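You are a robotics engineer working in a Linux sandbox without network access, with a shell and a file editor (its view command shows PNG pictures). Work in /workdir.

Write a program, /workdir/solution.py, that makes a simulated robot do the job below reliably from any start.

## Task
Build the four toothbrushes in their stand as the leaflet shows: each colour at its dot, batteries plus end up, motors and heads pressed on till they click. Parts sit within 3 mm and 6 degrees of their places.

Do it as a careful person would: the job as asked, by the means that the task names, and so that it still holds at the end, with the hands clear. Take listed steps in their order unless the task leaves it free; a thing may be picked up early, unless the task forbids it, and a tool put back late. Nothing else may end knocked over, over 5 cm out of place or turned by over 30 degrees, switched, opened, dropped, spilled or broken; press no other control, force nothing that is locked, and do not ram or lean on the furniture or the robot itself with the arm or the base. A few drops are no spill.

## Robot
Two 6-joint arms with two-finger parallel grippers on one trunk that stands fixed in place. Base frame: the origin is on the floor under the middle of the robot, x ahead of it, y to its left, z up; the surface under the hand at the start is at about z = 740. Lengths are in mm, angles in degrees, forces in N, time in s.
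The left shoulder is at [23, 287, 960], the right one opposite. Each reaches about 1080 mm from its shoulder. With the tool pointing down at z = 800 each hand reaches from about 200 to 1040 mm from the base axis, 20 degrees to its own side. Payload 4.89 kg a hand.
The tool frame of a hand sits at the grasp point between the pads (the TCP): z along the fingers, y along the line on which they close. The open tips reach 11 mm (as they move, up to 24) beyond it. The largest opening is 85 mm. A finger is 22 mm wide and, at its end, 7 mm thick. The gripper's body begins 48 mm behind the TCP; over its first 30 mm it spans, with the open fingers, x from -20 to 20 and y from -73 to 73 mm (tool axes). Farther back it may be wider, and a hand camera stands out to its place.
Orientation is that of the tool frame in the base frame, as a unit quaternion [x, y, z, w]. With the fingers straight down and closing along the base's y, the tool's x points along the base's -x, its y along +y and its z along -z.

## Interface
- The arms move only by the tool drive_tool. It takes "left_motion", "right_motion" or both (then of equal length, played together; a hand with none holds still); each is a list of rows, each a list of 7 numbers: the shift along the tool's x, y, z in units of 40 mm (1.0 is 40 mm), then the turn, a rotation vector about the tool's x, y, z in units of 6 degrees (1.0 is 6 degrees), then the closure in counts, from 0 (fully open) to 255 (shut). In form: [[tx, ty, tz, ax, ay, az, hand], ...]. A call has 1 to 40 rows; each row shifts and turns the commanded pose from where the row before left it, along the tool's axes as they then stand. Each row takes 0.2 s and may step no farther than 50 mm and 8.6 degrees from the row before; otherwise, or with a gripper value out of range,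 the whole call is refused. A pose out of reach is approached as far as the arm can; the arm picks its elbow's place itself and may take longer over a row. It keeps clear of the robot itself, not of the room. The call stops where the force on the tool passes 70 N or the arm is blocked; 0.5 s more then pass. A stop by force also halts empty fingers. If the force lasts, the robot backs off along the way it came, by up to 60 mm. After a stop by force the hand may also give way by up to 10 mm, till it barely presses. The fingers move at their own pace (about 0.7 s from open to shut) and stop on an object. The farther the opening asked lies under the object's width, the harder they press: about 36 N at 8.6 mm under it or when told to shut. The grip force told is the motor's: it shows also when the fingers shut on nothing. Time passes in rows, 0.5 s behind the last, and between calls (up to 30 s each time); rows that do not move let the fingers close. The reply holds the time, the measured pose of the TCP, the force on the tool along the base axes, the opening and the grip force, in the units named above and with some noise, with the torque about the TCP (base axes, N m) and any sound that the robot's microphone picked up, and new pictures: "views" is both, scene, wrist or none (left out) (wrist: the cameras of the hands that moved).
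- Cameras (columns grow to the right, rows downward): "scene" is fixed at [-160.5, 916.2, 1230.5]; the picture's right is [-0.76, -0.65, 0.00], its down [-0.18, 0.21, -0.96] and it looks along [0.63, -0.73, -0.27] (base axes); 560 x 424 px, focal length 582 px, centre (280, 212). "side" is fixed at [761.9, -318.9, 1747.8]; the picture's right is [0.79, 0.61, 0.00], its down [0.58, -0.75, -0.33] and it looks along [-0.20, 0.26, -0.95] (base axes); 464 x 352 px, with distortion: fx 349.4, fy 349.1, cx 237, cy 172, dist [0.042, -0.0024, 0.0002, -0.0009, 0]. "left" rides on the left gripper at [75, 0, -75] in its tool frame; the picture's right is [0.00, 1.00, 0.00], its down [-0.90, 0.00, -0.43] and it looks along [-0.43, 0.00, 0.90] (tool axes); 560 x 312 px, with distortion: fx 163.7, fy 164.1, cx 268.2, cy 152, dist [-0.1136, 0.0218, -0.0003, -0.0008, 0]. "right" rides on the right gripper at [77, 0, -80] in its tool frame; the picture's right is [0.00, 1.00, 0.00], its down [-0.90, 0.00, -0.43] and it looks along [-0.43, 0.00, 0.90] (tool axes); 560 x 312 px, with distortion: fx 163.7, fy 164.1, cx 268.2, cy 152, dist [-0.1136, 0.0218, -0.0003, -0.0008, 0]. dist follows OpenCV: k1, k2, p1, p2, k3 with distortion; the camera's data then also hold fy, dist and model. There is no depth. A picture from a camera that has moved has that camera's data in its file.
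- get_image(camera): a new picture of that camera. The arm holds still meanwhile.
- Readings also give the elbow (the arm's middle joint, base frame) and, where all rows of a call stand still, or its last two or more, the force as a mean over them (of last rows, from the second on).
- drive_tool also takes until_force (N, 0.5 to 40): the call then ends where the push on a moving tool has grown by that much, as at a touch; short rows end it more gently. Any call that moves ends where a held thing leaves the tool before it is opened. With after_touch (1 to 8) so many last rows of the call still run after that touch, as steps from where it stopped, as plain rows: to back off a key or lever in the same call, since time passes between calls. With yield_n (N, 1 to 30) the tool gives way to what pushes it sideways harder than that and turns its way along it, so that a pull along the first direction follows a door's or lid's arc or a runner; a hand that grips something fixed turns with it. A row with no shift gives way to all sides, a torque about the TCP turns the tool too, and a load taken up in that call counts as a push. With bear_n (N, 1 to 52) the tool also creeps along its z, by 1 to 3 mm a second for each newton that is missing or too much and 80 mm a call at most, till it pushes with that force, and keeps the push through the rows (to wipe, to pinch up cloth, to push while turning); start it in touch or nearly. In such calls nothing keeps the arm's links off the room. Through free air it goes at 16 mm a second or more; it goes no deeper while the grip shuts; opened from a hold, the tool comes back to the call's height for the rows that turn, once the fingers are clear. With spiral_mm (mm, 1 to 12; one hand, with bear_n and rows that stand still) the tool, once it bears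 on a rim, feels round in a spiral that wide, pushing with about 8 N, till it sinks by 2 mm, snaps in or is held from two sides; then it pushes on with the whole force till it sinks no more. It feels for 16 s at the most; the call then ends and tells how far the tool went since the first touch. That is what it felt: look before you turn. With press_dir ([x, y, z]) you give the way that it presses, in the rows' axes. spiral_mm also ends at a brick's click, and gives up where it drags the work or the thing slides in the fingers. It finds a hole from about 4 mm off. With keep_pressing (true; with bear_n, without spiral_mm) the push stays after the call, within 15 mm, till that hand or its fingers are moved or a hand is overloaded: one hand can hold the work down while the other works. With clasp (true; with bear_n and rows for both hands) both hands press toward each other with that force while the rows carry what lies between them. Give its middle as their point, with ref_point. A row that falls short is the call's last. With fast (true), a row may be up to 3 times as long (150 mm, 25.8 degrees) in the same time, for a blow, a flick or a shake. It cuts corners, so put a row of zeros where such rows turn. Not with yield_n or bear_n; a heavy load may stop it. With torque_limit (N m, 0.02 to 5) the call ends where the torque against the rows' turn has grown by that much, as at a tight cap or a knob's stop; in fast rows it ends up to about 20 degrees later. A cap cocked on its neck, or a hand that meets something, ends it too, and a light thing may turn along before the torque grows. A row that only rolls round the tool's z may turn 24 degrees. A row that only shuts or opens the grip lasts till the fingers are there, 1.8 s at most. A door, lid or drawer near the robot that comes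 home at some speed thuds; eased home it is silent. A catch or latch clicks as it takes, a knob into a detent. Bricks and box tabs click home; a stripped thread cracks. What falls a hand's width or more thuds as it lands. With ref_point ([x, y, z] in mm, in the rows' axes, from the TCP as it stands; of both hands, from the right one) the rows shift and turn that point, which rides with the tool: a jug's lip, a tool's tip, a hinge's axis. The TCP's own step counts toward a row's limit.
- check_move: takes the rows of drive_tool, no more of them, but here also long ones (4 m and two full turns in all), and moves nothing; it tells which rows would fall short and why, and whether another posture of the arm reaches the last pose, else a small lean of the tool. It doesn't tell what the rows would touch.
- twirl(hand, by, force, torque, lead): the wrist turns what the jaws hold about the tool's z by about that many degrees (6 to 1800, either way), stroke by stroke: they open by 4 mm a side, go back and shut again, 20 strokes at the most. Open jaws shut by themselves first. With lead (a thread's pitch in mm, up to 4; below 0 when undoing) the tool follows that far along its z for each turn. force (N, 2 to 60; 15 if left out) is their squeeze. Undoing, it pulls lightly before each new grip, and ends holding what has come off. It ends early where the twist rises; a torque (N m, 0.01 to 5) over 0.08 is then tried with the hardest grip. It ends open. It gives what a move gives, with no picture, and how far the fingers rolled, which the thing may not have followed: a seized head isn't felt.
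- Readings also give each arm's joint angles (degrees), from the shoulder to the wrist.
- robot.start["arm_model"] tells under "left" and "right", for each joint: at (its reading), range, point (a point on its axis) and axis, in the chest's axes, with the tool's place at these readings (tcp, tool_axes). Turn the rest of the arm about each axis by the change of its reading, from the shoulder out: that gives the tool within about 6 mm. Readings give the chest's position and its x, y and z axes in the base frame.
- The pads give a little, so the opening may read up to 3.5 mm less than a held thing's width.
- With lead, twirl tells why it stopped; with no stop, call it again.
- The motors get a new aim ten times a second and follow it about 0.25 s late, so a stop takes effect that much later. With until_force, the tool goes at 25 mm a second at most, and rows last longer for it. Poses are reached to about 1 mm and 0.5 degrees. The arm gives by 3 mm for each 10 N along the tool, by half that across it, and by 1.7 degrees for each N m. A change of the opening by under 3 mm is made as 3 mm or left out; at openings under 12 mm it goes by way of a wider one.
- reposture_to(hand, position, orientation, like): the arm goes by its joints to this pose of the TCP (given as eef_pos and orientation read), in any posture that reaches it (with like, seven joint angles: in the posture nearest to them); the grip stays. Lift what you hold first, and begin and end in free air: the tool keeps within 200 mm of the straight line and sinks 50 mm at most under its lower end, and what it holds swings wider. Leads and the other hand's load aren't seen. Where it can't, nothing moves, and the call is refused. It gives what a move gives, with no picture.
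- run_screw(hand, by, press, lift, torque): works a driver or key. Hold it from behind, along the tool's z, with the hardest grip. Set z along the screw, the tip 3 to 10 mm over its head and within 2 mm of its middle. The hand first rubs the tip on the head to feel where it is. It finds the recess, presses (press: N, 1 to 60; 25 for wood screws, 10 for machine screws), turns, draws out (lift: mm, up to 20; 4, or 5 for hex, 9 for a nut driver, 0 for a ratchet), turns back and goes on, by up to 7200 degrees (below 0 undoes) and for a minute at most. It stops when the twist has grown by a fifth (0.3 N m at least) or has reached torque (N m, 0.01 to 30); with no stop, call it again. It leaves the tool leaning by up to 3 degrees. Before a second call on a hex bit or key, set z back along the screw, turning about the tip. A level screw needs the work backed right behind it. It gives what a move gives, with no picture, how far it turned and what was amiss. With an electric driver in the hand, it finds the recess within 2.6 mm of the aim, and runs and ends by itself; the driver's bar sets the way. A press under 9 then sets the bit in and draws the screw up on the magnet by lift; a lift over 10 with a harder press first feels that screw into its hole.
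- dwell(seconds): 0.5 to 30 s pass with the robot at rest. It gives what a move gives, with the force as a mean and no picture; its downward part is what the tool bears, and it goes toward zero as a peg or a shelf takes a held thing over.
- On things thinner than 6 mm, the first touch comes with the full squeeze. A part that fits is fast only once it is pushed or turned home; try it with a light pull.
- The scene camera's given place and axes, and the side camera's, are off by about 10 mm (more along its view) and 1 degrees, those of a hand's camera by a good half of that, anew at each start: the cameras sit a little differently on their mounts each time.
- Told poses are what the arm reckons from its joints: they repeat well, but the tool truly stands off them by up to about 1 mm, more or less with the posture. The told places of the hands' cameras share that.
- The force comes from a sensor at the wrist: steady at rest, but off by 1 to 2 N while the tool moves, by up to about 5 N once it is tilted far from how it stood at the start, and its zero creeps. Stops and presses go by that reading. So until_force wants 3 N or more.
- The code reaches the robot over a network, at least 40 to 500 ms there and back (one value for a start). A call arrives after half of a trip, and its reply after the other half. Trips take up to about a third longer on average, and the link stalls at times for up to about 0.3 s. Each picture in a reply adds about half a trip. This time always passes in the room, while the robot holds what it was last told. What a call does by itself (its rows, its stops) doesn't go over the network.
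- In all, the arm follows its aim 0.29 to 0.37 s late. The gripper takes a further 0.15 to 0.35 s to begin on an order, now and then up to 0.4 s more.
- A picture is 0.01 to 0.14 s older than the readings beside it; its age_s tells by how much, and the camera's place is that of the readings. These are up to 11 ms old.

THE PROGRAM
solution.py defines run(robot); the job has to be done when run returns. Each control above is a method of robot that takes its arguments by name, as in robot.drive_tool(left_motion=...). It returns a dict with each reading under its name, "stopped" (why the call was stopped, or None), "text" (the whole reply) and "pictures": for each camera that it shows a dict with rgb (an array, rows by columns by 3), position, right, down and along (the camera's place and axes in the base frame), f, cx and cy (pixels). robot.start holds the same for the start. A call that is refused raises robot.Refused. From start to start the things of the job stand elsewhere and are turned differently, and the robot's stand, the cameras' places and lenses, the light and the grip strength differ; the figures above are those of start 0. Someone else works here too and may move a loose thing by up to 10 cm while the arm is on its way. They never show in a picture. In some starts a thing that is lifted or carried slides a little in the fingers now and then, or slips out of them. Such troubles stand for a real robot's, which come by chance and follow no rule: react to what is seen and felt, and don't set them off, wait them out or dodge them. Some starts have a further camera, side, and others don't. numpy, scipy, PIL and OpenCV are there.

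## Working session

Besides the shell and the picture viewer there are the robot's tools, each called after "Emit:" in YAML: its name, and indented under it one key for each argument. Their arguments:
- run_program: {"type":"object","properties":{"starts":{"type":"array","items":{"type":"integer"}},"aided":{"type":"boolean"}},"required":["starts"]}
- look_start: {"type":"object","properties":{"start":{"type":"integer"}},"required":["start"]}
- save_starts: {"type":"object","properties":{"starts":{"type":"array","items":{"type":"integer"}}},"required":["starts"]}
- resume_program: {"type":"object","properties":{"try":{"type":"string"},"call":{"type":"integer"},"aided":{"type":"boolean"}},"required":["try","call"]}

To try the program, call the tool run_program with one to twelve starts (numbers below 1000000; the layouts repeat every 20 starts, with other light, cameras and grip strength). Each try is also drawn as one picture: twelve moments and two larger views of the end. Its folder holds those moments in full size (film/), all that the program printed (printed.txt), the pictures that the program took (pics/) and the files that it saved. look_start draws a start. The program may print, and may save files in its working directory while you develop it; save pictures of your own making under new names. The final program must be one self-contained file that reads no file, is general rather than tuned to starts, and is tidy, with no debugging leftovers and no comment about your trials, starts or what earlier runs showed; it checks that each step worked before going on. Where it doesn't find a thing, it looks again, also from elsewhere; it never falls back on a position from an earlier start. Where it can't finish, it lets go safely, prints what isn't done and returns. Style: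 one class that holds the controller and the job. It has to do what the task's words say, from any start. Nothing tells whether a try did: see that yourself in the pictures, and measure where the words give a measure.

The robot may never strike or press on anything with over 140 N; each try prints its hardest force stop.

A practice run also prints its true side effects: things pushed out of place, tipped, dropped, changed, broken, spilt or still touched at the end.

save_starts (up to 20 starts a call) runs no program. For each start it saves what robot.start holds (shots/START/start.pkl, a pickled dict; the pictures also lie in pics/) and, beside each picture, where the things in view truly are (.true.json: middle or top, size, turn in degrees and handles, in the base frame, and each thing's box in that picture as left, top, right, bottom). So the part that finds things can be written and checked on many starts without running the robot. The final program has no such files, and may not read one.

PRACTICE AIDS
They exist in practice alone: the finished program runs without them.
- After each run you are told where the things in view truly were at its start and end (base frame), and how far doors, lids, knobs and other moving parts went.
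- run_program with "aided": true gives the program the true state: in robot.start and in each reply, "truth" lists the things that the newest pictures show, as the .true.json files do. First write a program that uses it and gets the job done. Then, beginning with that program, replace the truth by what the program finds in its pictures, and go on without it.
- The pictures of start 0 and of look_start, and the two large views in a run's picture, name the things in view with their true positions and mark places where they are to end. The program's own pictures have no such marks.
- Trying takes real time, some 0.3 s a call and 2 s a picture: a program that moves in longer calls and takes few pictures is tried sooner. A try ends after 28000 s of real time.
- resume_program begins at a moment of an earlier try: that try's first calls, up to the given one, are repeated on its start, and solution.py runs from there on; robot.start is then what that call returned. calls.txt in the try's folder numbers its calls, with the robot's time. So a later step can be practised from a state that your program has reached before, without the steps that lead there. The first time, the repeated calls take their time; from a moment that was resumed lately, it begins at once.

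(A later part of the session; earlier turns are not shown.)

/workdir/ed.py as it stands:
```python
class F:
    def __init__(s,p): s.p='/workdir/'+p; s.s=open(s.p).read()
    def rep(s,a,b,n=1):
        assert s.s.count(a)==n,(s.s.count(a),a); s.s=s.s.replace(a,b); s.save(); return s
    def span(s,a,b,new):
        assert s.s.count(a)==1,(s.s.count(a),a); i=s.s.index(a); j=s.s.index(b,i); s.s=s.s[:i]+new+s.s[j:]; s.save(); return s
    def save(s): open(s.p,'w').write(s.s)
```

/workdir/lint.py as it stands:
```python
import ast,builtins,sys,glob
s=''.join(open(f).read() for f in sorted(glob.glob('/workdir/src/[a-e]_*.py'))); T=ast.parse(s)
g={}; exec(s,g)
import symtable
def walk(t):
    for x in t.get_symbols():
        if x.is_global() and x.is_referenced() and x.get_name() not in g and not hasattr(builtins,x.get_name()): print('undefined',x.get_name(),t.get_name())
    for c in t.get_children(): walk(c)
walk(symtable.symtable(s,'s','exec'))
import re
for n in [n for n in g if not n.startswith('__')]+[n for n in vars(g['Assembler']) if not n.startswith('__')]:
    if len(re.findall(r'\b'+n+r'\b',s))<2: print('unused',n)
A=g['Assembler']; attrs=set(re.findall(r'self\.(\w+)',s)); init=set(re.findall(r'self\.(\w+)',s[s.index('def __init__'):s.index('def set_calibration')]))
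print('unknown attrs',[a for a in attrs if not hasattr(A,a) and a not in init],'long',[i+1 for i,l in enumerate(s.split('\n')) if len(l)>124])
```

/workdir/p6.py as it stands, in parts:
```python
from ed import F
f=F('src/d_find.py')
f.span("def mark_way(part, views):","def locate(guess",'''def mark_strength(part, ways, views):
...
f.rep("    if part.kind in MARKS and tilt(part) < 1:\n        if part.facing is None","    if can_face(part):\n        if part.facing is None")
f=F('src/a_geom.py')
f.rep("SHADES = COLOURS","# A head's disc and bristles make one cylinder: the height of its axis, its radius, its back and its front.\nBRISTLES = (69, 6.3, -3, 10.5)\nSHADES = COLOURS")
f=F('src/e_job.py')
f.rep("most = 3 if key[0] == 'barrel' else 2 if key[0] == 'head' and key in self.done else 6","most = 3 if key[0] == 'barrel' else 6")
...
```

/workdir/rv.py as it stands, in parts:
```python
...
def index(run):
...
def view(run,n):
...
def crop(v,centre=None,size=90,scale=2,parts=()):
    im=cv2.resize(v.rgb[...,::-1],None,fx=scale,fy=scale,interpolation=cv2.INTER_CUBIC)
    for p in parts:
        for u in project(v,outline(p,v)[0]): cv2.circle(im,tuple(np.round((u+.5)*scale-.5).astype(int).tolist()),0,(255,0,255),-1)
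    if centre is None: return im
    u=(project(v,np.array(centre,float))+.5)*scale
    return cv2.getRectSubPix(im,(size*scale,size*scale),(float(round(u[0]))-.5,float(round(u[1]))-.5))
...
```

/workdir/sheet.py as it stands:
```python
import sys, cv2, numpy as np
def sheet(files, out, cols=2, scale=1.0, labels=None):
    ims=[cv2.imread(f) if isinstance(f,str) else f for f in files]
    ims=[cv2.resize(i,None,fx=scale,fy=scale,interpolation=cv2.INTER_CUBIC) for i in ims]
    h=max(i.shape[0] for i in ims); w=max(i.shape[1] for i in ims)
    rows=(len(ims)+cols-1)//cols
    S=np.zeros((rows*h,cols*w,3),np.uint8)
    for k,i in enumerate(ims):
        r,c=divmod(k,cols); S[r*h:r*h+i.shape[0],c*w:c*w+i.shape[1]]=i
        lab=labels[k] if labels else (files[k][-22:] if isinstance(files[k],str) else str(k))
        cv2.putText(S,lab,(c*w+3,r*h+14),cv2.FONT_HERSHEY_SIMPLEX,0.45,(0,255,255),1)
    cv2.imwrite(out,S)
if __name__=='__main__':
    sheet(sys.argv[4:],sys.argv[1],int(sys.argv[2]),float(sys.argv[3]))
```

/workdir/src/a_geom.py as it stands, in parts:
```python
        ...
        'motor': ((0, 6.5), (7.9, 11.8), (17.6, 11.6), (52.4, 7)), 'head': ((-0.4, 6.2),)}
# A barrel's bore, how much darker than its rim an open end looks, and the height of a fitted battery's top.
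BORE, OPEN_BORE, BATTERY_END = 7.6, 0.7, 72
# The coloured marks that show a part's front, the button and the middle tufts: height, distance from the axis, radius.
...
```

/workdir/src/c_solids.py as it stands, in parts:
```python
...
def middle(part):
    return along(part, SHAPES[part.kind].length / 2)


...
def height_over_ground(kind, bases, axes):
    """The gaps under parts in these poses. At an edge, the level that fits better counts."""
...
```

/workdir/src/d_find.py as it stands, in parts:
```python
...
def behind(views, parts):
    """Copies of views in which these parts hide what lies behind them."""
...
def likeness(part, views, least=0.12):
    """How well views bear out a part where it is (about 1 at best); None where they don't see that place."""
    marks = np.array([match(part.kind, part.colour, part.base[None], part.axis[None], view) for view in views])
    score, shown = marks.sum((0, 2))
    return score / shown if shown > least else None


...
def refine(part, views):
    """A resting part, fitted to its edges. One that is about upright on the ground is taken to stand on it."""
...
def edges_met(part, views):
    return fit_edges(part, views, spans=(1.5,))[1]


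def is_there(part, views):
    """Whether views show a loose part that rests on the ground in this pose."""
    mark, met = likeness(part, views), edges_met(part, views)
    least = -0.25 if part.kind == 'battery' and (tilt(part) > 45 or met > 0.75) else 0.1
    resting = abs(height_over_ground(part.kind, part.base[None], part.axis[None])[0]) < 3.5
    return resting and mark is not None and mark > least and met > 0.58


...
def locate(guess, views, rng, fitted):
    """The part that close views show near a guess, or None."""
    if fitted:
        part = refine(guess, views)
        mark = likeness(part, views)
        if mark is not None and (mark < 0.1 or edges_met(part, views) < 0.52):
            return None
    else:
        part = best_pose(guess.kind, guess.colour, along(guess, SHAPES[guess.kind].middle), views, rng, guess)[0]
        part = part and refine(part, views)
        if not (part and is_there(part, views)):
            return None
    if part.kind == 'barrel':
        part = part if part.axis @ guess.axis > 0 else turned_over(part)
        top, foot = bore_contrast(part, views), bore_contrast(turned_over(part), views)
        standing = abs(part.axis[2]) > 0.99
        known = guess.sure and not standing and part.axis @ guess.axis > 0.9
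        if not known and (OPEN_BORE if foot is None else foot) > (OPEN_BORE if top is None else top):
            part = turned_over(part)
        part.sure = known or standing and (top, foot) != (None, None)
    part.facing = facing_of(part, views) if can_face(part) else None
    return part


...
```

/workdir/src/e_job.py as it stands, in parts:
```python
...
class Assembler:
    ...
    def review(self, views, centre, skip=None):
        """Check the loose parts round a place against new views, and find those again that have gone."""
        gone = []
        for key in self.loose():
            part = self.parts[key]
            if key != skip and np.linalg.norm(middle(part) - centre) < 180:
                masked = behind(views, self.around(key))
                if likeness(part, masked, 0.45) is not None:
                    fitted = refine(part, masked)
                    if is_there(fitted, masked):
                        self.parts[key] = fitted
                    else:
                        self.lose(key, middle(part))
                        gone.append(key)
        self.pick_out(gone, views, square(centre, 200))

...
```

```bash
cd /workdir && cat > p7.py <<'EOF'
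from ed import F
F('src/a_geom.py').rep('''# A barrel's bore, how much darker than its rim an open end looks, and the height of a fitted battery's top.
BORE, OPEN_BORE, BATTERY_END = 7.6, 0.7, 72''','''# A barrel's bore and the height of a fitted battery's top.
BORE, BATTERY_END = 7.6, 72
# How much darker than its rim the middle of a barrel's end looks at least, if that end is the open one.
OPEN_STANDING, OPEN_LYING = 0.3, 0.62''')
F('src/d_find.py').rep('''        if not known and (OPEN_BORE if foot is None else foot) > (OPEN_BORE if top is None else top):''','''        unseen = OPEN_STANDING if standing else OPEN_LYING
        if not known and (unseen if foot is None else foot) > (unseen if top is None else top):''')
EOF
python3 p7.py; grep -n "barrel/blue\|LOSE" runs/017_start415/log.txt | cut -c1-170 | head -24
```

```text
5:[63 t118 r134]    barrel/blue bar:b m(-35.0,180.4,37.5) t0.0
37:[90 t192 r205] == advance barrel/blue
39:[94 t201 r212]  examined barrel/blue left [92, 94] bar:b m(-35.1,180.0,37.5) t180.0 a75  | true d(-0.3,-0.2,-1.2) t0 yaw165.0
45:[102 t224 r238]  FAULT travel barrel/blue (-136.2,75.0,140.4)
49:[105 t229 r246]  LOSE barrel/blue (-109.3,88.8,118.1) unload
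51:[111 t245 r260]  pick_out [('barrel/blue', 'bar:b m(-134.4,80.4,12.8) t91.9 a-158')]
109:[194 t438 r442]  LOSE barrel/blue (-133.1,78.5,12.2) review
110:[194 t438 r442]  pick_out [('barrel/blue', 'None')]
122:[214 t488 r486]  pick_out [('barrel/blue', 'bar:b m(-134.7,80.2,12.6) t91.4 a-158')]
124:[218 t500 r495]  LOSE barrel/blue (-134.7,80.2,12.6) review
125:[218 t500 r495]  pick_out [('barrel/blue', 'None')]
142:[238 t541 r537] == advance barrel/blue
143:[244 t555 r548]  pick_out [('barrel/blue', 'bar:b m(-134.6,80.2,12.2) t90.9 a-158')]
145:[248 t568 r558]  examined barrel/blue left [246, 248] bar:b m(-134.5,79.8,12.4) t91.2 a-159  | true d(0.0,-0.0,-1.1) t91 yaw110.0
154:[260 t597 r587] == advance barrel/blue
156:[265 t606 r595]  examined barrel/blue left [263, 265] bar:b m(-100.8,60.4,12.7) t91.5 a-150  | true d(0.3,0.4,-1.4) t91 yaw119.0
165:[277 t643 r631] == advance barrel/blue
168:[284 t661 r644]  examined barrel/blue right [282, 284] bar:b m(-97.2,60.0,37.5) t0.0  | true d(-1.6,-0.4,0.2) t0 yaw-18.0
183:[304 t702 r688]  examined barrel/blue right [302, 304] bar:b m(-0.5,-88.9,45.5) t0.0  | true d(-0.2,-0.3,0.2) t0 yaw-48.0
251:[391 t888 r870]  LOSE battery/blue (-176.0,296.4,44.0) unload
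271:[423 t956 r931]  examined barrel/blue left [421, 423] bar:b m(-0.6,-89.1,45.5) t0.0  | true d(0.1,-0.1,-1.2) t0 yaw-48.0
536:[777 t1760 r1815] end barrel/blue bar:b m(-0.6,-89.1,45.5) t0.0
```

```bash
cd /workdir && cat > t20.py <<'EOF'
from rv import *
run='017_start415'
ims=[];tags=[]
for ns in ([192,194],[216,218]):
    D=index(run); ns=[n for n in ns if n in D]
    vs=[view(run,n) for n in ns]
    parts=D[ns[-1]]['parts']; p=parts[('barrel','blue')]
    m=behind(vs,[q for k,q in parts.items() if k!=('barrel','blue')])
    f=refine(p,m)
    print(ns,likeness(p,m,0.45),likeness(f,m),edges_met(f,m),edges_met(p,m),middle(f)-middle(p),height_over_ground(f.kind,f.base[None],f.axis[None]))
    for v in vs: ims.append(crop(v,middle(p),100,3,[p])); tags.append(str(v.n))
sheet(ims,'tmp.png',4,1.0,tags)
EOF
python3 t20.py
```

```text
[192, 194] 0.7885182572710157 0.9524023527957449 0.9411764705882353 0.75 [ 0.04409027 -0.02160602 -2.94139509] [-3.76809883]
[216, 218] 0.9355517769133894 0.986735626711326 1.0 0.9047619047619048 [ 2.83911264 -1.60121688 -3.19568994] [-5.7408669]
```

View /workdir/tmp.png

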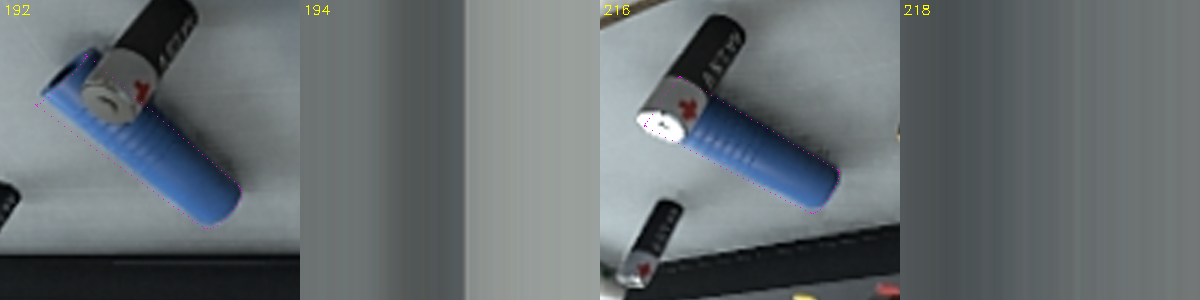

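```bash
cd /workdir && cat > p8.py <<'EOF'
from ed import F
F('src/e_job.py').rep('''                    fitted = refine(part, masked)
                    if is_there(fitted, masked):
                        self.parts[key] = fitted
                    else:
''','''                    fitted = refine(part, masked)
                    if is_there(fitted, masked):
                        self.parts[key] = fitted
                    elif not is_there(part, masked):
''')
EOF
python3 p8.py; cat build.py; python3 build.py dev 2 && python3 lint.py; nproc
```

```text
# python3 build.py final | dev [keep] [statefile]
import os,glob,sys,base64,zlib,re
s=''.join(open(f).read() for f in sorted(glob.glob('/workdir/src/[a-e]_*.py')))
if sys.argv[1]=='dev':
    keep=int(sys.argv[2]) if len(sys.argv)>2 else 1
    st=sys.argv[3] if len(sys.argv)>3 else None
    s+=f"\nKEEP={keep}\nFAULTS={os.environ.get('FAULTS',0)}\nSTATE={base64.b64encode(zlib.compress(open(st,'rb').read())) if st else None!r}\nCALLS={int(re.findall(r'state_([0-9]+)',st)[0]) if st else 0}\n"+open('/workdir/dev.py').read()
compile(s,'s','exec'); open('/workdir/solution.py','w').write(s); print(s.count('\n'),'lines')
1934 lines
undefined y top
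undefined hole top
undefined k top
undefined kind top
unknown attrs [] long []
2
```

Emit:
run_program:
  starts: [500,501,502,503,504,505,506,507,508,509,510,511]
  aided: false

```text
start 500: the program ran to its end; ended at 1460 s after 700 calls; force stops 0; side effects: none; picture: runs/018_start500/film.png
truly, at the start (base frame, mm): toothbrush barrel middle [793.0, 332.0, 777.0], turned -97.0 degrees; toothbrush battery middle [597.0, 168.0, 777.0], turned 175.0 degrees; toothbrush barrel middle [744.0, 321.0, 789.0], turned -111.0 degrees; toothbrush battery middle [495.0, -2.0, 777.0], turned -163.0 degrees; toothbrush barrel middle [753.0, 249.0, 789.0], turned 158.0 degrees; toothbrush battery middle [664.0, 373.0, 765.0], turned 137.0 degrees; toothbrush barrel middle [811.0, 64.0, 752.0], turned 89.0 degrees; toothbrush battery middle [491.0, 66.0, 777.0], turned 94.0 degrees; red banded motor middle [744.0, -225.0, 766.0], turned -5.0 degrees; brush head middle [559.0, -305.0, 790.0], turned -90.0 degrees; yellow banded motor middle [651.0, -392.0, 752.0], turned 90.0 degrees; brush head middle [559.0, -155.0, 790.0], turned -90.0 degrees; green banded motor middle [754.0, -160.0, 764.0], turned 113.0 degrees; brush head middle [559.0, -255.0, 790.0], turned -90.0 degrees; blue banded motor middle [629.0, -241.0, 764.0], turned -8.0 degrees; brush head middle [559.0, -205.0, 790.0], turned -90.0 degrees
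truly, at the end (base frame, mm): toothbrush barrel middle [670.0, 100.0, 797.0], turned -94.0 degrees; toothbrush battery middle [670.0, 39.0, 799.0], turned -173.0 degrees; toothbrush barrel middle [669.0, 40.0, 797.0], turned -111.0 degrees; toothbrush battery middle [670.0, -20.0, 799.0], turned -136.0 degrees; toothbrush barrel middle [670.0, -20.0, 797.0], turned 158.0 degrees; toothbrush battery middle [668.0, -81.0, 799.0], turned 123.0 degrees; toothbrush barrel middle [668.0, -81.0, 797.0], turned 63.0 degrees; toothbrush battery middle [670.0, 100.0, 799.0], turned 124.0 degrees; red banded motor middle [670.0, 100.0, 864.0], turned -90.0 degrees; brush head middle [668.0, 100.0, 918.0], turned -92.0 degrees; yellow banded motor middle [669.0, 40.0, 864.0], turned -94.0 degrees; brush head middle [668.0, 40.0, 919.0], turned -90.0 degrees; green banded motor middle [670.0, -20.0, 864.0], turned -92.0 degrees; brush head middle [668.0, -20.0, 919.0], turned -91.0 degrees; blue banded motor middle [668.0, -81.0, 864.0], turned -92.0 degrees; brush head middle [666.0, -80.0, 918.0], turned -92.0 degrees
All four toothbrushes are built.
calls 700 pics 159 sim 1460 real 1629 cpu 106 mem 231

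start 501: the program ran to its end; ended at 1713 s after 833 calls; force stops 0; side effects: none; picture: runs/018_start501/film.png
truly, at the start (base frame, mm): toothbrush barrel middle [836.0, 135.0, 777.0], turned 167.0 degrees; toothbrush battery middle [574.0, 305.0, 777.0], turned 121.0 degrees; toothbrush barrel middle [866.0, 328.0, 752.0], turned 88.0 degrees; toothbrush battery middle [533.0, 179.0, 777.0], turned 91.0 degrees; toothbrush barrel middle [783.0, 216.0, 789.0], turned 164.0 degrees; toothbrush battery middle [478.0, 90.0, 747.0], turned -88.0 degrees; toothbrush barrel middle [677.0, 338.0, 789.0], turned 82.0 degrees; toothbrush battery middle [538.0, 367.0, 777.0], turned -161.0 degrees; red banded motor middle [695.0, -117.0, 764.0], turned -6.0 degrees; brush head middle [609.0, -205.0, 790.0], turned -90.0 degrees; yellow banded motor middle [743.0, -248.0, 760.0], turned -146.0 degrees; brush head middle [609.0, -55.0, 790.0], turned -90.0 degrees; green banded motor middle [653.0, -46.0, 764.0], turned 117.0 degrees; brush head middle [609.0, -155.0, 790.0], turned -90.0 degrees; blue banded motor middle [843.0, -151.0, 753.0], turned 75.0 degrees; brush head middle [609.0, -105.0, 790.0], turned -90.0 degrees
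truly, at the end (base frame, mm): toothbrush barrel middle [720.0, 200.0, 797.0], turned -178.0 degrees; toothbrush battery middle [720.0, 141.0, 799.0], turned 113.0 degrees; toothbrush barrel middle [720.0, 140.0, 797.0], turned 20.0 degrees; toothbrush battery middle [720.0, 80.0, 799.0], turned 96.0 degrees; toothbrush barrel middle [719.0, 81.0, 797.0], turned 159.0 degrees; toothbrush battery middle [720.0, 199.0, 799.0], turned 176.0 degrees; toothbrush barrel middle [718.0, 19.0, 797.0], turned 81.0 degrees; toothbrush battery middle [718.0, 20.0, 799.0], turned -167.0 degrees; red banded motor middle [720.0, 200.0, 864.0], turned -92.0 degrees; brush head middle [718.0, 200.0, 918.0], turned -91.0 degrees; yellow banded motor middle [720.0, 140.0, 864.0], turned -91.0 degrees; brush head middle [718.0, 140.0, 918.0], turned -90.0 degrees; green banded motor middle [719.0, 81.0, 864.0], turned -95.0 degrees; brush head middle [718.0, 80.0, 918.0], turned -89.0 degrees; blue banded motor middle [718.0, 19.0, 864.0], turned -88.0 degrees; brush head middle [717.0, 19.0, 918.0], turned -89.0 degrees
Setback: the barrel has slipped.
Setback: the barrel has slipped.
Setback: the barrel has slipped.
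Setback: the blue motor has moved.
Setback: the green head is not where it was.
Setback: the head has slipped.
All four toothbrushes are built.
calls 833 pics 188 sim 1713 real 1831 cpu 75 mem 222

start 502: the program ran to its end; ended at 1676 s after 807 calls; force stops 0; side effects: none; picture: runs/018_start502/film.png
truly, at the start (base frame, mm): toothbrush barrel middle [747.0, 245.0, 789.0], turned -178.0 degrees; toothbrush battery middle [443.0, 5.0, 747.0], turned -89.0 degrees; toothbrush barrel middle [796.0, 176.0, 777.0], turned -52.0 degrees; toothbrush battery middle [501.0, 241.0, 777.0], turned -122.0 degrees; toothbrush barrel middle [827.0, -104.0, 752.0], turned 88.0 degrees; toothbrush battery middle [608.0, 186.0, 777.0], turned -105.0 degrees; toothbrush barrel middle [737.0, 50.0, 789.0], turned -109.0 degrees; toothbrush battery middle [500.0, -85.0, 777.0], turned -124.0 degrees; red banded motor middle [731.0, -272.0, 766.0], turned -14.0 degrees; brush head middle [559.0, -355.0, 790.0], turned -90.0 degrees; yellow banded motor middle [734.0, -444.0, 752.0], turned 100.0 degrees; brush head middle [559.0, -205.0, 790.0], turned -90.0 degrees; green banded motor middle [605.0, -228.0, 764.0], turned 87.0 degrees; brush head middle [559.0, -305.0, 790.0], turned -90.0 degrees; blue banded motor middle [644.0, -330.0, 764.0], turned 90.0 degrees; brush head middle [559.0, -255.0, 790.0], turned -90.0 degrees
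truly, at the end (base frame, mm): toothbrush barrel middle [670.0, 50.0, 797.0], turned -179.0 degrees; toothbrush battery middle [669.0, -130.0, 799.0], turned 113.0 degrees; toothbrush barrel middle [670.0, -10.0, 797.0], turned -36.0 degrees; toothbrush battery middle [669.0, -71.0, 799.0], turned -93.0 degrees; toothbrush barrel middle [670.0, -70.0, 797.0], turned 59.0 degrees; toothbrush battery middle [669.0, -10.0, 799.0], turned -87.0 degrees; toothbrush barrel middle [670.0, -130.0, 797.0], turned -95.0 degrees; toothbrush battery middle [669.0, 49.0, 799.0], turned -102.0 degrees; red banded motor middle [670.0, 50.0, 864.0], turned -93.0 degrees; brush head middle [668.0, 50.0, 918.0], turned -90.0 degrees; yellow banded motor middle [670.0, -10.0, 864.0], turned -90.0 degrees; brush head middle [668.0, -10.0, 918.0], turned -91.0 degrees; green banded motor middle [670.0, -70.0, 864.0], turned -89.0 degrees; brush head middle [668.0, -70.0, 918.0], turned -89.0 degrees; blue banded motor middle [670.0, -130.0, 864.0], turned -89.0 degrees; brush head middle [668.0, -130.0, 918.0], turned -90.0 degrees
Setback: the barrel has slipped.
Setback: the motor has slipped.
Setback: the motor has slipped.
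Setback: the motor has slipped.
Setback: the motor has slipped.
Setback: the motor has slipped.
All four toothbrushes are built.
calls 807 pics 184 sim 1676 real 1844 cpu 101 mem 231

start 503: the program ran to its end; ended at 1403 s after 625 calls; force stops 0; side effects: none; picture: runs/018_start503/film.png
truly, at the start (base frame, mm): toothbrush barrel middle [858.0, 101.0, 755.0], turned 86.0 degrees; toothbrush battery middle [559.0, 434.0, 765.0], turned 68.0 degrees; toothbrush barrel middle [693.0, 218.0, 789.0], turned 129.0 degrees; toothbrush battery middle [703.0, 455.0, 765.0], turned 156.0 degrees; toothbrush barrel middle [843.0, -43.0, 777.0], turned -21.0 degrees; toothbrush battery middle [594.0, -61.0, 777.0], turned 29.0 degrees; toothbrush barrel middle [845.0, 35.0, 777.0], turned 46.0 degrees; toothbrush battery middle [489.0, -76.0, 747.0], turned 87.0 degrees; red banded motor middle [650.0, -171.0, 764.0], turned -178.0 degrees; brush head middle [609.0, -255.0, 790.0], turned -90.0 degrees; yellow banded motor middle [809.0, -241.0, 764.0], turned 91.0 degrees; brush head middle [609.0, -105.0, 790.0], turned -90.0 degrees; green banded motor middle [649.0, -119.0, 764.0], turned -47.0 degrees; brush head middle [609.0, -205.0, 790.0], turned -90.0 degrees; blue banded motor middle [746.0, -205.0, 794.0], turned -90.0 degrees; brush head middle [609.0, -155.0, 790.0], turned -90.0 degrees
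truly, at the end (base frame, mm): toothbrush barrel middle [719.0, 150.0, 797.0], turned 78.0 degrees; toothbrush barrel middle [719.0, 90.0, 797.0], turned 129.0 degrees; toothbrush battery middle [719.0, 30.0, 799.0], turned 139.0 degrees; toothbrush barrel middle [719.0, 29.0, 797.0], turned -36.0 degrees; toothbrush battery middle [720.0, 90.0, 799.0], turned 66.0 degrees; toothbrush barrel middle [719.0, -29.0, 797.0], turned 61.0 degrees; toothbrush battery middle [719.0, 151.0, 799.0], turned 96.0 degrees; red banded motor middle [719.0, 150.0, 864.0], turned -86.0 degrees; brush head middle [717.0, 150.0, 918.0], turned -91.0 degrees; yellow banded motor middle [719.0, 90.0, 864.0], turned -90.0 degrees; brush head middle [718.0, 90.0, 918.0], turned -90.0 degrees; green banded motor middle [719.0, 29.0, 864.0], turned -94.0 degrees; brush head middle [717.0, 29.0, 918.0], turned -91.0 degrees; blue banded motor middle [719.0, -29.0, 864.0], turned -90.0 degrees; brush head middle [718.0, -29.0, 918.0], turned -90.0 degrees
All four toothbrushes are built.
calls 625 pics 131 sim 1403 real 1522 cpu 57 mem 233

start 504: the program ran to its end; ended at 1228 s after 612 calls; force stops 0; side effects: none; picture: runs/018_start504/film.png
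truly, at the start (base frame, mm): toothbrush barrel middle [749.0, -97.0, 789.0], turned -176.0 degrees; toothbrush battery middle [787.0, 363.0, 765.0], turned 62.0 degrees; toothbrush barrel middle [637.0, 225.0, 789.0], turned -177.0 degrees; toothbrush battery middle [480.0, -30.0, 777.0], turned -89.0 degrees; toothbrush barrel middle [732.0, 234.0, 789.0], turned 32.0 degrees; toothbrush battery middle [539.0, -108.0, 777.0], turned -63.0 degrees; toothbrush barrel middle [744.0, 174.0, 789.0], turned -2.0 degrees; toothbrush battery middle [499.0, 20.0, 777.0], turned 149.0 degrees; red banded motor middle [736.0, -206.0, 764.0], turned 1.0 degrees; brush head middle [559.0, -305.0, 790.0], turned -90.0 degrees; yellow banded motor middle [631.0, -427.0, 752.0], turned -139.0 degrees; brush head middle [559.0, -155.0, 790.0], turned -90.0 degrees; green banded motor middle [658.0, -164.0, 764.0], turned -179.0 degrees; brush head middle [559.0, -255.0, 790.0], turned -90.0 degrees; blue banded motor middle [787.0, -234.0, 757.0], turned 20.0 degrees; brush head middle [559.0, -205.0, 790.0], turned -90.0 degrees
truly, at the end (base frame, mm): toothbrush barrel middle [669.0, 100.0, 797.0], turned 170.0 degrees; toothbrush battery middle [669.0, -79.0, 799.0], turned 61.0 degrees; toothbrush barrel middle [669.0, 41.0, 797.0], turned -177.0 degrees; toothbrush battery middle [669.0, -19.0, 799.0], turned -67.0 degrees; toothbrush barrel middle [669.0, -19.0, 797.0], turned 47.0 degrees; toothbrush battery middle [669.0, 100.0, 799.0], turned -23.0 degrees; toothbrush barrel middle [669.0, -79.0, 797.0], turned 13.0 degrees; toothbrush battery middle [669.0, 41.0, 799.0], turned 178.0 degrees; red banded motor middle [669.0, 100.0, 864.0], turned -90.0 degrees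; brush head middle [668.0, 100.0, 918.0], turned -90.0 degrees; yellow banded motor middle [669.0, 41.0, 864.0], turned -88.0 degrees; brush head middle [667.0, 41.0, 918.0], turned -90.0 degrees; green banded motor middle [669.0, -19.0, 864.0], turned -90.0 degrees; brush head middle [668.0, -19.0, 918.0], turned -90.0 degrees; blue banded motor middle [669.0, -79.0, 864.0], turned -93.0 degrees; brush head middle [668.0, -79.0, 918.0], turned -91.0 degrees
All four toothbrushes are built.
calls 612 pics 135 sim 1228 real 1393 cpu 62 mem 229

start 505: the program ran to its end; ended at 1433 s after 729 calls; force stops 0; side effects: brush red motor on the floor; picture: runs/018_start505/film.png
truly, at the start (base frame, mm): toothbrush barrel middle [638.0, 283.0, 789.0], turned 143.0 degrees; toothbrush battery middle [494.0, 435.0, 777.0], turned 69.0 degrees; toothbrush barrel middle [816.0, 399.0, 752.0], turned 83.0 degrees; toothbrush battery middle [487.0, 163.0, 777.0], turned -113.0 degrees; toothbrush barrel middle [785.0, 45.0, 778.0], turned 68.0 degrees; toothbrush battery middle [496.0, 243.0, 777.0], turned -29.0 degrees; toothbrush barrel middle [824.0, 185.0, 752.0], turned 92.0 degrees; toothbrush battery middle [480.0, -24.0, 777.0], turned -51.0 degrees; red banded motor middle [783.0, -64.0, 759.0], turned 66.0 degrees; brush head middle [559.0, -205.0, 790.0], turned -90.0 degrees; yellow banded motor middle [799.0, -203.0, 753.0], turned 118.0 degrees; brush head middle [559.0, -55.0, 790.0], turned -90.0 degrees; green banded motor middle [696.0, -55.0, 794.0], turned -90.0 degrees; brush head middle [559.0, -155.0, 790.0], turned -90.0 degrees; blue banded motor middle [696.0, -155.0, 794.0], turned -90.0 degrees; brush head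 middle [559.0, -105.0, 790.0], turned -90.0 degrees
truly, at the end (base frame, mm): toothbrush barrel middle [669.0, 200.0, 797.0], turned 144.0 degrees; toothbrush battery middle [669.0, 140.0, 799.0], turned 54.0 degrees; toothbrush barrel middle [670.0, 139.0, 797.0], turned 135.0 degrees; toothbrush battery middle [670.0, 20.0, 799.0], turned -99.0 degrees; toothbrush barrel middle [670.0, 80.0, 797.0], turned 85.0 degrees; toothbrush battery middle [669.0, 200.0, 799.0], turned -27.0 degrees; toothbrush barrel middle [669.0, 20.0, 797.0], turned -72.0 degrees; toothbrush battery middle [669.0, 80.0, 799.0], turned -48.0 degrees; red banded motor middle [498.0, 291.0, 12.0], turned -55.0 degrees; brush head middle [559.0, -205.0, 790.0], turned -90.0 degrees; yellow banded motor middle [670.0, 139.0, 864.0], turned -90.0 degrees; brush head middle [668.0, 139.0, 918.0], turned -91.0 degrees; green banded motor middle [670.0, 80.0, 864.0], turned -88.0 degrees; brush head middle [668.0, 80.0, 918.0], turned -90.0 degrees; blue banded motor middle [669.0, 20.0, 864.0], turned -88.0 degrees; brush head middle [668.0, 20.0, 918.0], turned -91.0 degrees
Setback: the motor has slipped.
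Setback: the motor has slipped.
Setback: the red motor is not to be found.
Setback: the red motor is not to be found.
Setback: the red motor is not to be found.
Setback: the red motor is not to be found.
Not fitted: red motor, red head.
calls 729 pics 195 sim 1433 real 1546 cpu 63 mem 227

start 506: the program ran to its end; ended at 1359 s after 624 calls; force stops 0; side effects: none; picture: runs/018_start506/film.png
truly, at the start (base frame, mm): toothbrush barrel middle [704.0, 3.0, 789.0], turned 162.0 degrees; toothbrush battery middle [480.0, 321.0, 765.0], turned 167.0 degrees; toothbrush barrel middle [734.0, 213.0, 777.0], turned 115.0 degrees; toothbrush battery middle [485.0, 82.0, 777.0], turned 127.0 degrees; toothbrush barrel middle [698.0, 152.0, 789.0], turned 167.0 degrees; toothbrush battery middle [457.0, -159.0, 777.0], turned 148.0 degrees; toothbrush barrel middle [704.0, 53.0, 789.0], turned 25.0 degrees; toothbrush battery middle [479.0, 356.0, 765.0], turned 167.0 degrees; red banded motor middle [707.0, -239.0, 764.0], turned 113.0 degrees; brush head middle [509.0, -355.0, 790.0], turned -90.0 degrees; yellow banded motor middle [739.0, -361.0, 753.0], turned -13.0 degrees; brush head middle [509.0, -205.0, 790.0], turned -90.0 degrees; green banded motor middle [646.0, -205.0, 794.0], turned -90.0 degrees; brush head middle [509.0, -305.0, 790.0], turned -90.0 degrees; blue banded motor middle [714.0, -322.0, 764.0], turned 159.0 degrees; brush head middle [509.0, -255.0, 790.0], turned -90.0 degrees
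truly, at the end (base frame, mm): toothbrush barrel middle [619.0, 50.0, 797.0], turned 117.0 degrees; toothbrush battery middle [619.0, -69.0, 799.0], turned -144.0 degrees; toothbrush barrel middle [619.0, -11.0, 797.0], turned 112.0 degrees; toothbrush battery middle [619.0, -11.0, 799.0], turned 145.0 degrees; toothbrush barrel middle [619.0, -70.0, 797.0], turned -177.0 degrees; toothbrush battery middle [619.0, 50.0, 799.0], turned -174.0 degrees; toothbrush barrel middle [619.0, -130.0, 797.0], turned -4.0 degrees; toothbrush battery middle [619.0, -131.0, 799.0], turned 152.0 degrees; red banded motor middle [619.0, 50.0, 864.0], turned -90.0 degrees; brush head middle [617.0, 50.0, 918.0], turned -91.0 degrees; yellow banded motor middle [619.0, -11.0, 864.0], turned -89.0 degrees; brush head middle [618.0, -11.0, 918.0], turned -90.0 degrees; green banded motor middle [619.0, -70.0, 864.0], turned -89.0 degrees; brush head middle [618.0, -70.0, 918.0], turned -90.0 degrees; blue banded motor middle [619.0, -130.0, 864.0], turned -88.0 degrees; brush head middle [618.0, -130.0, 918.0], turned -91.0 degrees
All four toothbrushes are built.
calls 624 pics 139 sim 1359 real 1568 cpu 48 mem 232

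start 507: the program ran to its end; ended at 1374 s after 652 calls; force stops 0; side effects: none; picture: runs/018_start507/film.png
truly, at the start (base frame, mm): toothbrush barrel middle [707.0, 279.0, 789.0], turned -18.0 degrees; toothbrush battery middle [729.0, 408.0, 765.0], turned 93.0 degrees; toothbrush barrel middle [836.0, 227.0, 777.0], turned 26.0 degrees; toothbrush battery middle [522.0, 171.0, 777.0], turned 139.0 degrees; toothbrush barrel middle [798.0, 163.0, 789.0], turned -115.0 degrees; toothbrush battery middle [668.0, 216.0, 777.0], turned 93.0 degrees; toothbrush barrel middle [868.0, 288.0, 752.0], turned 92.0 degrees; toothbrush battery middle [608.0, -42.0, 777.0], turned -3.0 degrees; red banded motor middle [699.0, -207.0, 764.0], turned -38.0 degrees; brush head middle [609.0, -305.0, 790.0], turned -90.0 degrees; yellow banded motor middle [764.0, -389.0, 752.0], turned 178.0 degrees; brush head middle [609.0, -155.0, 790.0], turned -90.0 degrees; green banded motor middle [850.0, -159.0, 752.0], turned 6.0 degrees; brush head middle [609.0, -255.0, 790.0], turned -90.0 degrees; blue banded motor middle [672.0, -269.0, 764.0], turned -121.0 degrees; brush head middle [609.0, -205.0, 790.0], turned -90.0 degrees
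truly, at the end (base frame, mm): toothbrush barrel middle [720.0, 100.0, 797.0], turned -18.0 degrees; toothbrush battery middle [719.0, -79.0, 799.0], turned 95.0 degrees; toothbrush barrel middle [719.0, 41.0, 797.0], turned 25.0 degrees; toothbrush battery middle [719.0, -20.0, 799.0], turned 154.0 degrees; toothbrush barrel middle [720.0, -20.0, 797.0], turned -100.0 degrees; toothbrush battery middle [719.0, 100.0, 799.0], turned 97.0 degrees; toothbrush barrel middle [719.0, -79.0, 797.0], turned 27.0 degrees; toothbrush battery middle [719.0, 41.0, 799.0], turned 27.0 degrees; red banded motor middle [720.0, 100.0, 864.0], turned -90.0 degrees; brush head middle [718.0, 100.0, 918.0], turned -91.0 degrees; yellow banded motor middle [719.0, 41.0, 864.0], turned -93.0 degrees; brush head middle [717.0, 41.0, 918.0], turned -89.0 degrees; green banded motor middle [720.0, -20.0, 864.0], turned -90.0 degrees; brush head middle [718.0, -20.0, 918.0], turned -91.0 degrees; blue banded motor middle [719.0, -79.0, 864.0], turned -88.0 degrees; brush head middle [717.0, -79.0, 918.0], turned -91.0 degrees
All four toothbrushes are built.
calls 652 pics 140 sim 1374 real 1511 cpu 56 mem 228

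start 508: the program ran to its end; ended at 1610 s after 723 calls; force stops 0; side effects: none; picture: runs/018_start508/film.png
truly, at the start (base frame, mm): toothbrush barrel middle [688.0, -64.0, 789.0], turned 78.0 degrees; toothbrush battery middle [392.0, 170.0, 747.0], turned 90.0 degrees; toothbrush barrel middle [586.0, 148.0, 789.0], turned -12.0 degrees; toothbrush battery middle [454.0, 131.0, 777.0], turned 173.0 degrees; toothbrush barrel middle [586.0, 216.0, 789.0], turned 40.0 degrees; toothbrush battery middle [608.0, 373.0, 765.0], turned -27.0 degrees; toothbrush barrel middle [765.0, 95.0, 752.0], turned 86.0 degrees; toothbrush battery middle [447.0, -73.0, 777.0], turned -11.0 degrees; red banded motor middle [553.0, -270.0, 764.0], turned 171.0 degrees; brush head middle [509.0, -355.0, 790.0], turned -90.0 degrees; yellow banded motor middle [632.0, -441.0, 752.0], turned -104.0 degrees; brush head middle [509.0, -205.0, 790.0], turned -90.0 degrees; green banded motor middle [694.0, -221.0, 764.0], turned 123.0 degrees; brush head middle [509.0, -305.0, 790.0], turned -90.0 degrees; blue banded motor middle [595.0, -332.0, 764.0], turned -121.0 degrees; brush head middle [509.0, -255.0, 790.0], turned -90.0 degrees
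truly, at the end (base frame, mm): toothbrush barrel middle [620.0, 50.0, 797.0], turned 64.0 degrees; toothbrush battery middle [619.0, 49.0, 799.0], turned -63.0 degrees; toothbrush barrel middle [620.0, -11.0, 797.0], turned 3.0 degrees; toothbrush battery middle [620.0, -10.0, 799.0], turned -168.0 degrees; toothbrush barrel middle [620.0, -70.0, 797.0], turned 56.0 degrees; toothbrush battery middle [620.0, -70.0, 799.0], turned -46.0 degrees; toothbrush barrel middle [620.0, -130.0, 797.0], turned 27.0 degrees; toothbrush battery middle [619.0, -131.0, 799.0], turned -57.0 degrees; red banded motor middle [620.0, 50.0, 864.0], turned -91.0 degrees; brush head middle [618.0, 50.0, 918.0], turned -91.0 degrees; yellow banded motor middle [620.0, -11.0, 864.0], turned -89.0 degrees; brush head middle [618.0, -10.0, 918.0], turned -91.0 degrees; green banded motor middle [620.0, -70.0, 864.0], turned -88.0 degrees; brush head middle [618.0, -70.0, 918.0], turned -91.0 degrees; blue banded motor middle [620.0, -130.0, 864.0], turned -89.0 degrees; brush head middle [618.0, -131.0, 918.0], turned -91.0 degrees
Setback: the blue barrel is not where it was.
All four toothbrushes are built.
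calls 723 pics 158 sim 1610 real 1751 cpu 86 mem 232

start 509: the program ran to its end; ended at 1371 s after 643 calls; force stops 0; side effects: none; picture: runs/018_start509/film.png
truly, at the start (base frame, mm): toothbrush barrel middle [704.0, 159.0, 789.0], turned 7.0 degrees; toothbrush battery middle [624.0, 363.0, 765.0], turned 171.0 degrees; toothbrush barrel middle [693.0, 226.0, 789.0], turned -41.0 degrees; toothbrush battery middle [541.0, 214.0, 777.0], turned -54.0 degrees; toothbrush barrel middle [745.0, 154.0, 777.0], turned -104.0 degrees; toothbrush battery middle [554.0, 326.0, 765.0], turned -174.0 degrees; toothbrush barrel middle [734.0, -88.0, 777.0], turned -7.0 degrees; toothbrush battery middle [444.0, -64.0, 777.0], turned -73.0 degrees; red banded motor middle [742.0, -251.0, 753.0], turned 61.0 degrees; brush head middle [509.0, -355.0, 790.0], turned -90.0 degrees; yellow banded motor middle [697.0, -409.0, 753.0], turned -157.0 degrees; brush head middle [509.0, -205.0, 790.0], turned -90.0 degrees; green banded motor middle [646.0, -205.0, 794.0], turned -90.0 degrees; brush head middle [509.0, -305.0, 790.0], turned -90.0 degrees; blue banded motor middle [612.0, -298.0, 764.0], turned -16.0 degrees; brush head middle [509.0, -255.0, 790.0], turned -90.0 degrees
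truly, at the end (base frame, mm): toothbrush barrel middle [619.0, 50.0, 797.0], turned -8.0 degrees; toothbrush battery middle [620.0, -70.0, 799.0], turned 157.0 degrees; toothbrush barrel middle [620.0, -9.0, 797.0], turned -40.0 degrees; toothbrush battery middle [620.0, -9.0, 799.0], turned -46.0 degrees; toothbrush barrel middle [620.0, -70.0, 797.0], turned -90.0 degrees; toothbrush battery middle [619.0, 50.0, 799.0], turned -168.0 degrees; toothbrush barrel middle [620.0, -130.0, 797.0], turned -23.0 degrees; toothbrush battery middle [620.0, -131.0, 799.0], turned -99.0 degrees; red banded motor middle [619.0, 50.0, 864.0], turned -91.0 degrees; brush head middle [618.0, 50.0, 918.0], turned -91.0 degrees; yellow banded motor middle [620.0, -9.0, 864.0], turned -92.0 degrees; brush head middle [618.0, -9.0, 918.0], turned -91.0 degrees; green banded motor middle [620.0, -70.0, 864.0], turned -86.0 degrees; brush head middle [618.0, -70.0, 918.0], turned -91.0 degrees; blue banded motor middle [620.0, -130.0, 864.0], turned -89.0 degrees; brush head middle [618.0, -130.0, 918.0], turned -91.0 degrees
Setback: the motor has slipped.
All four toothbrushes are built.
calls 643 pics 145 sim 1370 real 1531 cpu 68 mem 230

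start 510: the program ran to its end; ended at 1088 s after 566 calls; force stops 0; side effects: none; picture: runs/018_start510/film.png
truly, at the start (base frame, mm): toothbrush barrel middle [789.0, 28.0, 777.0], turned 162.0 degrees; toothbrush battery middle [563.0, 80.0, 777.0], turned -133.0 degrees; toothbrush barrel middle [763.0, 121.0, 789.0], turned -23.0 degrees; toothbrush battery middle [590.0, 146.0, 777.0], turned 107.0 degrees; toothbrush barrel middle [752.0, 186.0, 789.0], turned 9.0 degrees; toothbrush battery middle [476.0, 63.0, 777.0], turned 52.0 degrees; toothbrush barrel middle [647.0, 132.0, 789.0], turned 150.0 degrees; toothbrush battery middle [574.0, -55.0, 777.0], turned 177.0 degrees; red banded motor middle [738.0, -238.0, 764.0], turned 56.0 degrees; brush head middle [559.0, -355.0, 790.0], turned -90.0 degrees; yellow banded motor middle [726.0, -408.0, 752.0], turned -180.0 degrees; brush head middle [559.0, -205.0, 790.0], turned -90.0 degrees; green banded motor middle [696.0, -205.0, 794.0], turned -90.0 degrees; brush head middle [559.0, -305.0, 790.0], turned -90.0 degrees; blue banded motor middle [667.0, -274.0, 764.0], turned 83.0 degrees; brush head middle [559.0, -255.0, 790.0], turned -90.0 degrees
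truly, at the end (base frame, mm): toothbrush barrel middle [669.0, 50.0, 797.0], turned -179.0 degrees; toothbrush battery middle [670.0, -9.0, 799.0], turned -113.0 degrees; toothbrush barrel middle [670.0, -9.0, 797.0], turned -8.0 degrees; toothbrush battery middle [669.0, -130.0, 799.0], turned 88.0 degrees; toothbrush barrel middle [670.0, -70.0, 797.0], turned 23.0 degrees; toothbrush battery middle [669.0, -70.0, 799.0], turned 33.0 degrees; toothbrush barrel middle [669.0, -129.0, 797.0], turned 165.0 degrees; toothbrush battery middle [670.0, 50.0, 799.0], turned -138.0 degrees; red banded motor middle [669.0, 50.0, 864.0], turned -90.0 degrees; brush head middle [668.0, 50.0, 918.0], turned -90.0 degrees; yellow banded motor middle [670.0, -9.0, 864.0], turned -90.0 degrees; brush head middle [668.0, -9.0, 918.0], turned -92.0 degrees; green banded motor middle [670.0, -70.0, 864.0], turned -90.0 degrees; brush head middle [668.0, -70.0, 918.0], turned -89.0 degrees; blue banded motor middle [669.0, -129.0, 864.0], turned -90.0 degrees; brush head middle [667.0, -129.0, 918.0], turned -91.0 degrees
All four toothbrushes are built.
calls 566 pics 128 sim 1088 real 1281 cpu 68 mem 230

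start 511: the program ran to its end; ended at 1350 s after 619 calls; force stops 0; side effects: none; picture: runs/018_start511/film.png
truly, at the start (base frame, mm): toothbrush barrel middle [802.0, 160.0, 789.0], turned 18.0 degrees; toothbrush battery middle [609.0, -3.0, 777.0], turned -47.0 degrees; toothbrush barrel middle [689.0, 201.0, 789.0], turned 155.0 degrees; toothbrush battery middle [529.0, 358.0, 777.0], turned 125.0 degrees; toothbrush barrel middle [806.0, -93.0, 789.0], turned 4.0 degrees; toothbrush battery middle [696.0, 384.0, 765.0], turned 122.0 degrees; toothbrush barrel middle [809.0, 342.0, 789.0], turned 25.0 degrees; toothbrush battery middle [599.0, 102.0, 777.0], turned 7.0 degrees; red banded motor middle [805.0, -183.0, 764.0], turned 116.0 degrees; brush head middle [609.0, -305.0, 790.0], turned -90.0 degrees; yellow banded motor middle [778.0, -285.0, 764.0], turned 11.0 degrees; brush head middle [609.0, -155.0, 790.0], turned -90.0 degrees; green banded motor middle [804.0, -144.0, 764.0], turned 114.0 degrees; brush head middle [609.0, -255.0, 790.0], turned -90.0 degrees; blue banded motor middle [921.0, -217.0, 752.0], turned 2.0 degrees; brush head middle [609.0, -205.0, 790.0], turned -90.0 degrees
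truly, at the end (base frame, mm): toothbrush barrel middle [719.0, 100.0, 797.0], turned 32.0 degrees; toothbrush barrel middle [719.0, 39.0, 797.0], turned 174.0 degrees; toothbrush battery middle [718.0, -80.0, 799.0], turned 110.0 degrees; toothbrush barrel middle [720.0, -19.0, 797.0], turned -10.0 degrees; toothbrush battery middle [719.0, -20.0, 799.0], turned 108.0 degrees; toothbrush barrel middle [719.0, -80.0, 797.0], turned 25.0 degrees; red banded motor middle [719.0, 100.0, 864.0], turned -88.0 degrees; brush head middle [718.0, 100.0, 918.0], turned -91.0 degrees; yellow banded motor middle [719.0, 39.0, 864.0], turned -88.0 degrees; brush head middle [718.0, 39.0, 918.0], turned -91.0 degrees; green banded motor middle [720.0, -19.0, 864.0], turned -90.0 degrees; brush head middle [718.0, -19.0, 918.0], turned -90.0 degrees; blue banded motor middle [719.0, -80.0, 864.0], turned -90.0 degrees; brush head middle [717.0, -80.0, 918.0], turned -91.0 degrees
All four toothbrushes are built.
calls 619 pics 134 sim 1350 real 1512 cpu 60 mem 231
```

```bash
cd /workdir; awk '/advance motor\/red/{p=1} p' runs/018_start505/log.txt | grep -v "locate\|steer" | cut -c1-200 | head -40
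```

```text
[399 t790 r906] == advance motor/red
[400 t793 r908]   off aim F(-0.3,-0.9,1.1) w85.1 tcp(115.6,-175.7,108.8)
[404 t799 r913]  examined motor/red right [402, 404] mot:r m(113.6,-175.3,6.4) t75.8 a178 
[404 t799 r913]  plan right m-0.2 slant40 roll0 down36 open40 gap8.9 {'upright': True, 'spot': '(-120,0,0)', 'yaw': -60.0, 'cost': 0.0}
[406 t804 r916]   guarded False F(0.1,0.1,1.2) w39.9 tcp(116.2,-175.5,67.3)
[407 t804 r917]   last look d(-0.0,0.5,-0.0) met0.75 like1.13 
[408 t807 r919]   guarded False F(-0.1,0.4,1.3) w39.9 tcp(116.3,-175.3,21.9)
[409 t808 r921]   grip 0 F(-0.1,0.3,1.3) w23.6 tcp(116.2,-175.3,21.8)
[413 t820 r934]   guarded False F(-0.3,-1.7,-0.1) w23.6 foot(-118.90,-0.82,8.22) t0.2
[414 t822 r938]   guarded True F(-0.1,-1.5,0.5) w23.6 foot(-118.97,-0.37,0.15) t0.2
[415 t824 r940]   grip 36 F(-0.5,-1.6,0.3) w36.5 tcp(-111.2,-14.0,37.8)
[416 t825 r941] == advance motor/red
[422 t842 r953]  examined motor/red left [420, 422] mot:r m(-118.6,-0.2,36.5) t0.0 f-122.7 
[422 t842 r953]  plan left m-0.1 slant0 roll0 down0 open40 gap11.8 {'yaw': 320.0, 'cost': 0.0}
[424 t848 r958]   guarded False F(-0.7,0.6,0.1) w40.3 tcp(-117.2,-0.6,80.1)
[425 t848 r959]   last look d(-0.5,-0.1,0.1) met0.84 like1.38 
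[426 t851 r961]   guarded False F(-0.7,0.6,-0.4) w40.3 tcp(-117.8,-0.3,34.5)
[427 t853 r963]   grip 0 F(-1.2,0.7,0.0) w23.9 tcp(-117.9,-0.3,34.6)
[429 t854 r967]   !! None stopped in row 2 (left hand): the held thing left the tool; the commanded pose is now the measured one
[429 t855 r967]  SETBACK the motor has slipped
[429 t855 r967]   unload False F(-1.0,0.7,-0.3) w0.0 foot(-119.41,-0.63,84.90) t0.2
[430 t856 r968]   grip 0 F(-0.9,0.8,-0.3) w0.0 foot(-119.31,-0.73,84.60) t0.2
[430 t856 r968]  LOSE motor/red (-119.3,-0.9,121.1) unload
[430 t856 r968] == advance motor/yellow
[436 t871 r980]  pick_out [('motor/red', 'mot:r m(-103.4,45.9,11.9) t89.8 a66')]
[439 t882 r988]   off aim F(0.3,0.4,0.5) w85.1 tcp(130.2,-308.8,112.2)
[443 t888 r993]  examined motor/yellow right [441, 443] mot:y m(129.3,-314.3,1.1) t87.1 a-151 
[443 t888 r994]  plan right m-0.5 slant52 roll0 down35 open40 gap5.2 {'upright': True, 'spot': '(-160,-80,0)', 'yaw': 60.0, 'cost': 0.0}
[445 t894 r998]   guarded False F(0.2,-0.6,1.3) w39.9 tcp(137.3,-309.6,63.8)
[446 t894 r998]   last look d(-0.3,0.2,0.1) met0.77 like1.20 
[447 t897 r1001]   guarded False F(-0.3,-0.4,1.1) w39.9 tcp(137.7,-310.1,17.9)
[448 t899 r1002]   grip 0 F(-0.2,-0.6,1.1) w23.9 tcp(137.6,-310.1,17.8)
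[452 t910 r1017]   guarded False F(-0.4,-0.1,-1.1) w23.9 foot(-160.14,-79.87,8.19) t0.2
[453 t912 r1021]   guarded True F(-0.2,-0.3,-0.9) w23.9 foot(-160.38,-79.62,-0.02) t0.2
[454 t914 r1024]   grip 36 F(-0.5,-0.4,-0.8) w36.9 tcp(-152.1,-65.2,27.9)
[455 t915 r1025] == advance motor/yellow
[465 t942 r1048]  examined motor/yellow left [459, 461, 463, 465] mot:y m(-160.3,-79.5,36.5) t0.0 f64.1 
[465 t942 r1048]  plan left m-0.1 slant0 roll0 down0 open40 gap11.8 {'yaw': 40.0, 'cost': 0.1}
[467 t948 r1052]   guarded False F(-0.8,0.7,0.6) w39.9 tcp(-160.4,-79.4,79.1)
[468 t948 r1053]   last look d(0.3,0.8,0.0) met0.79 like-0.07 
```

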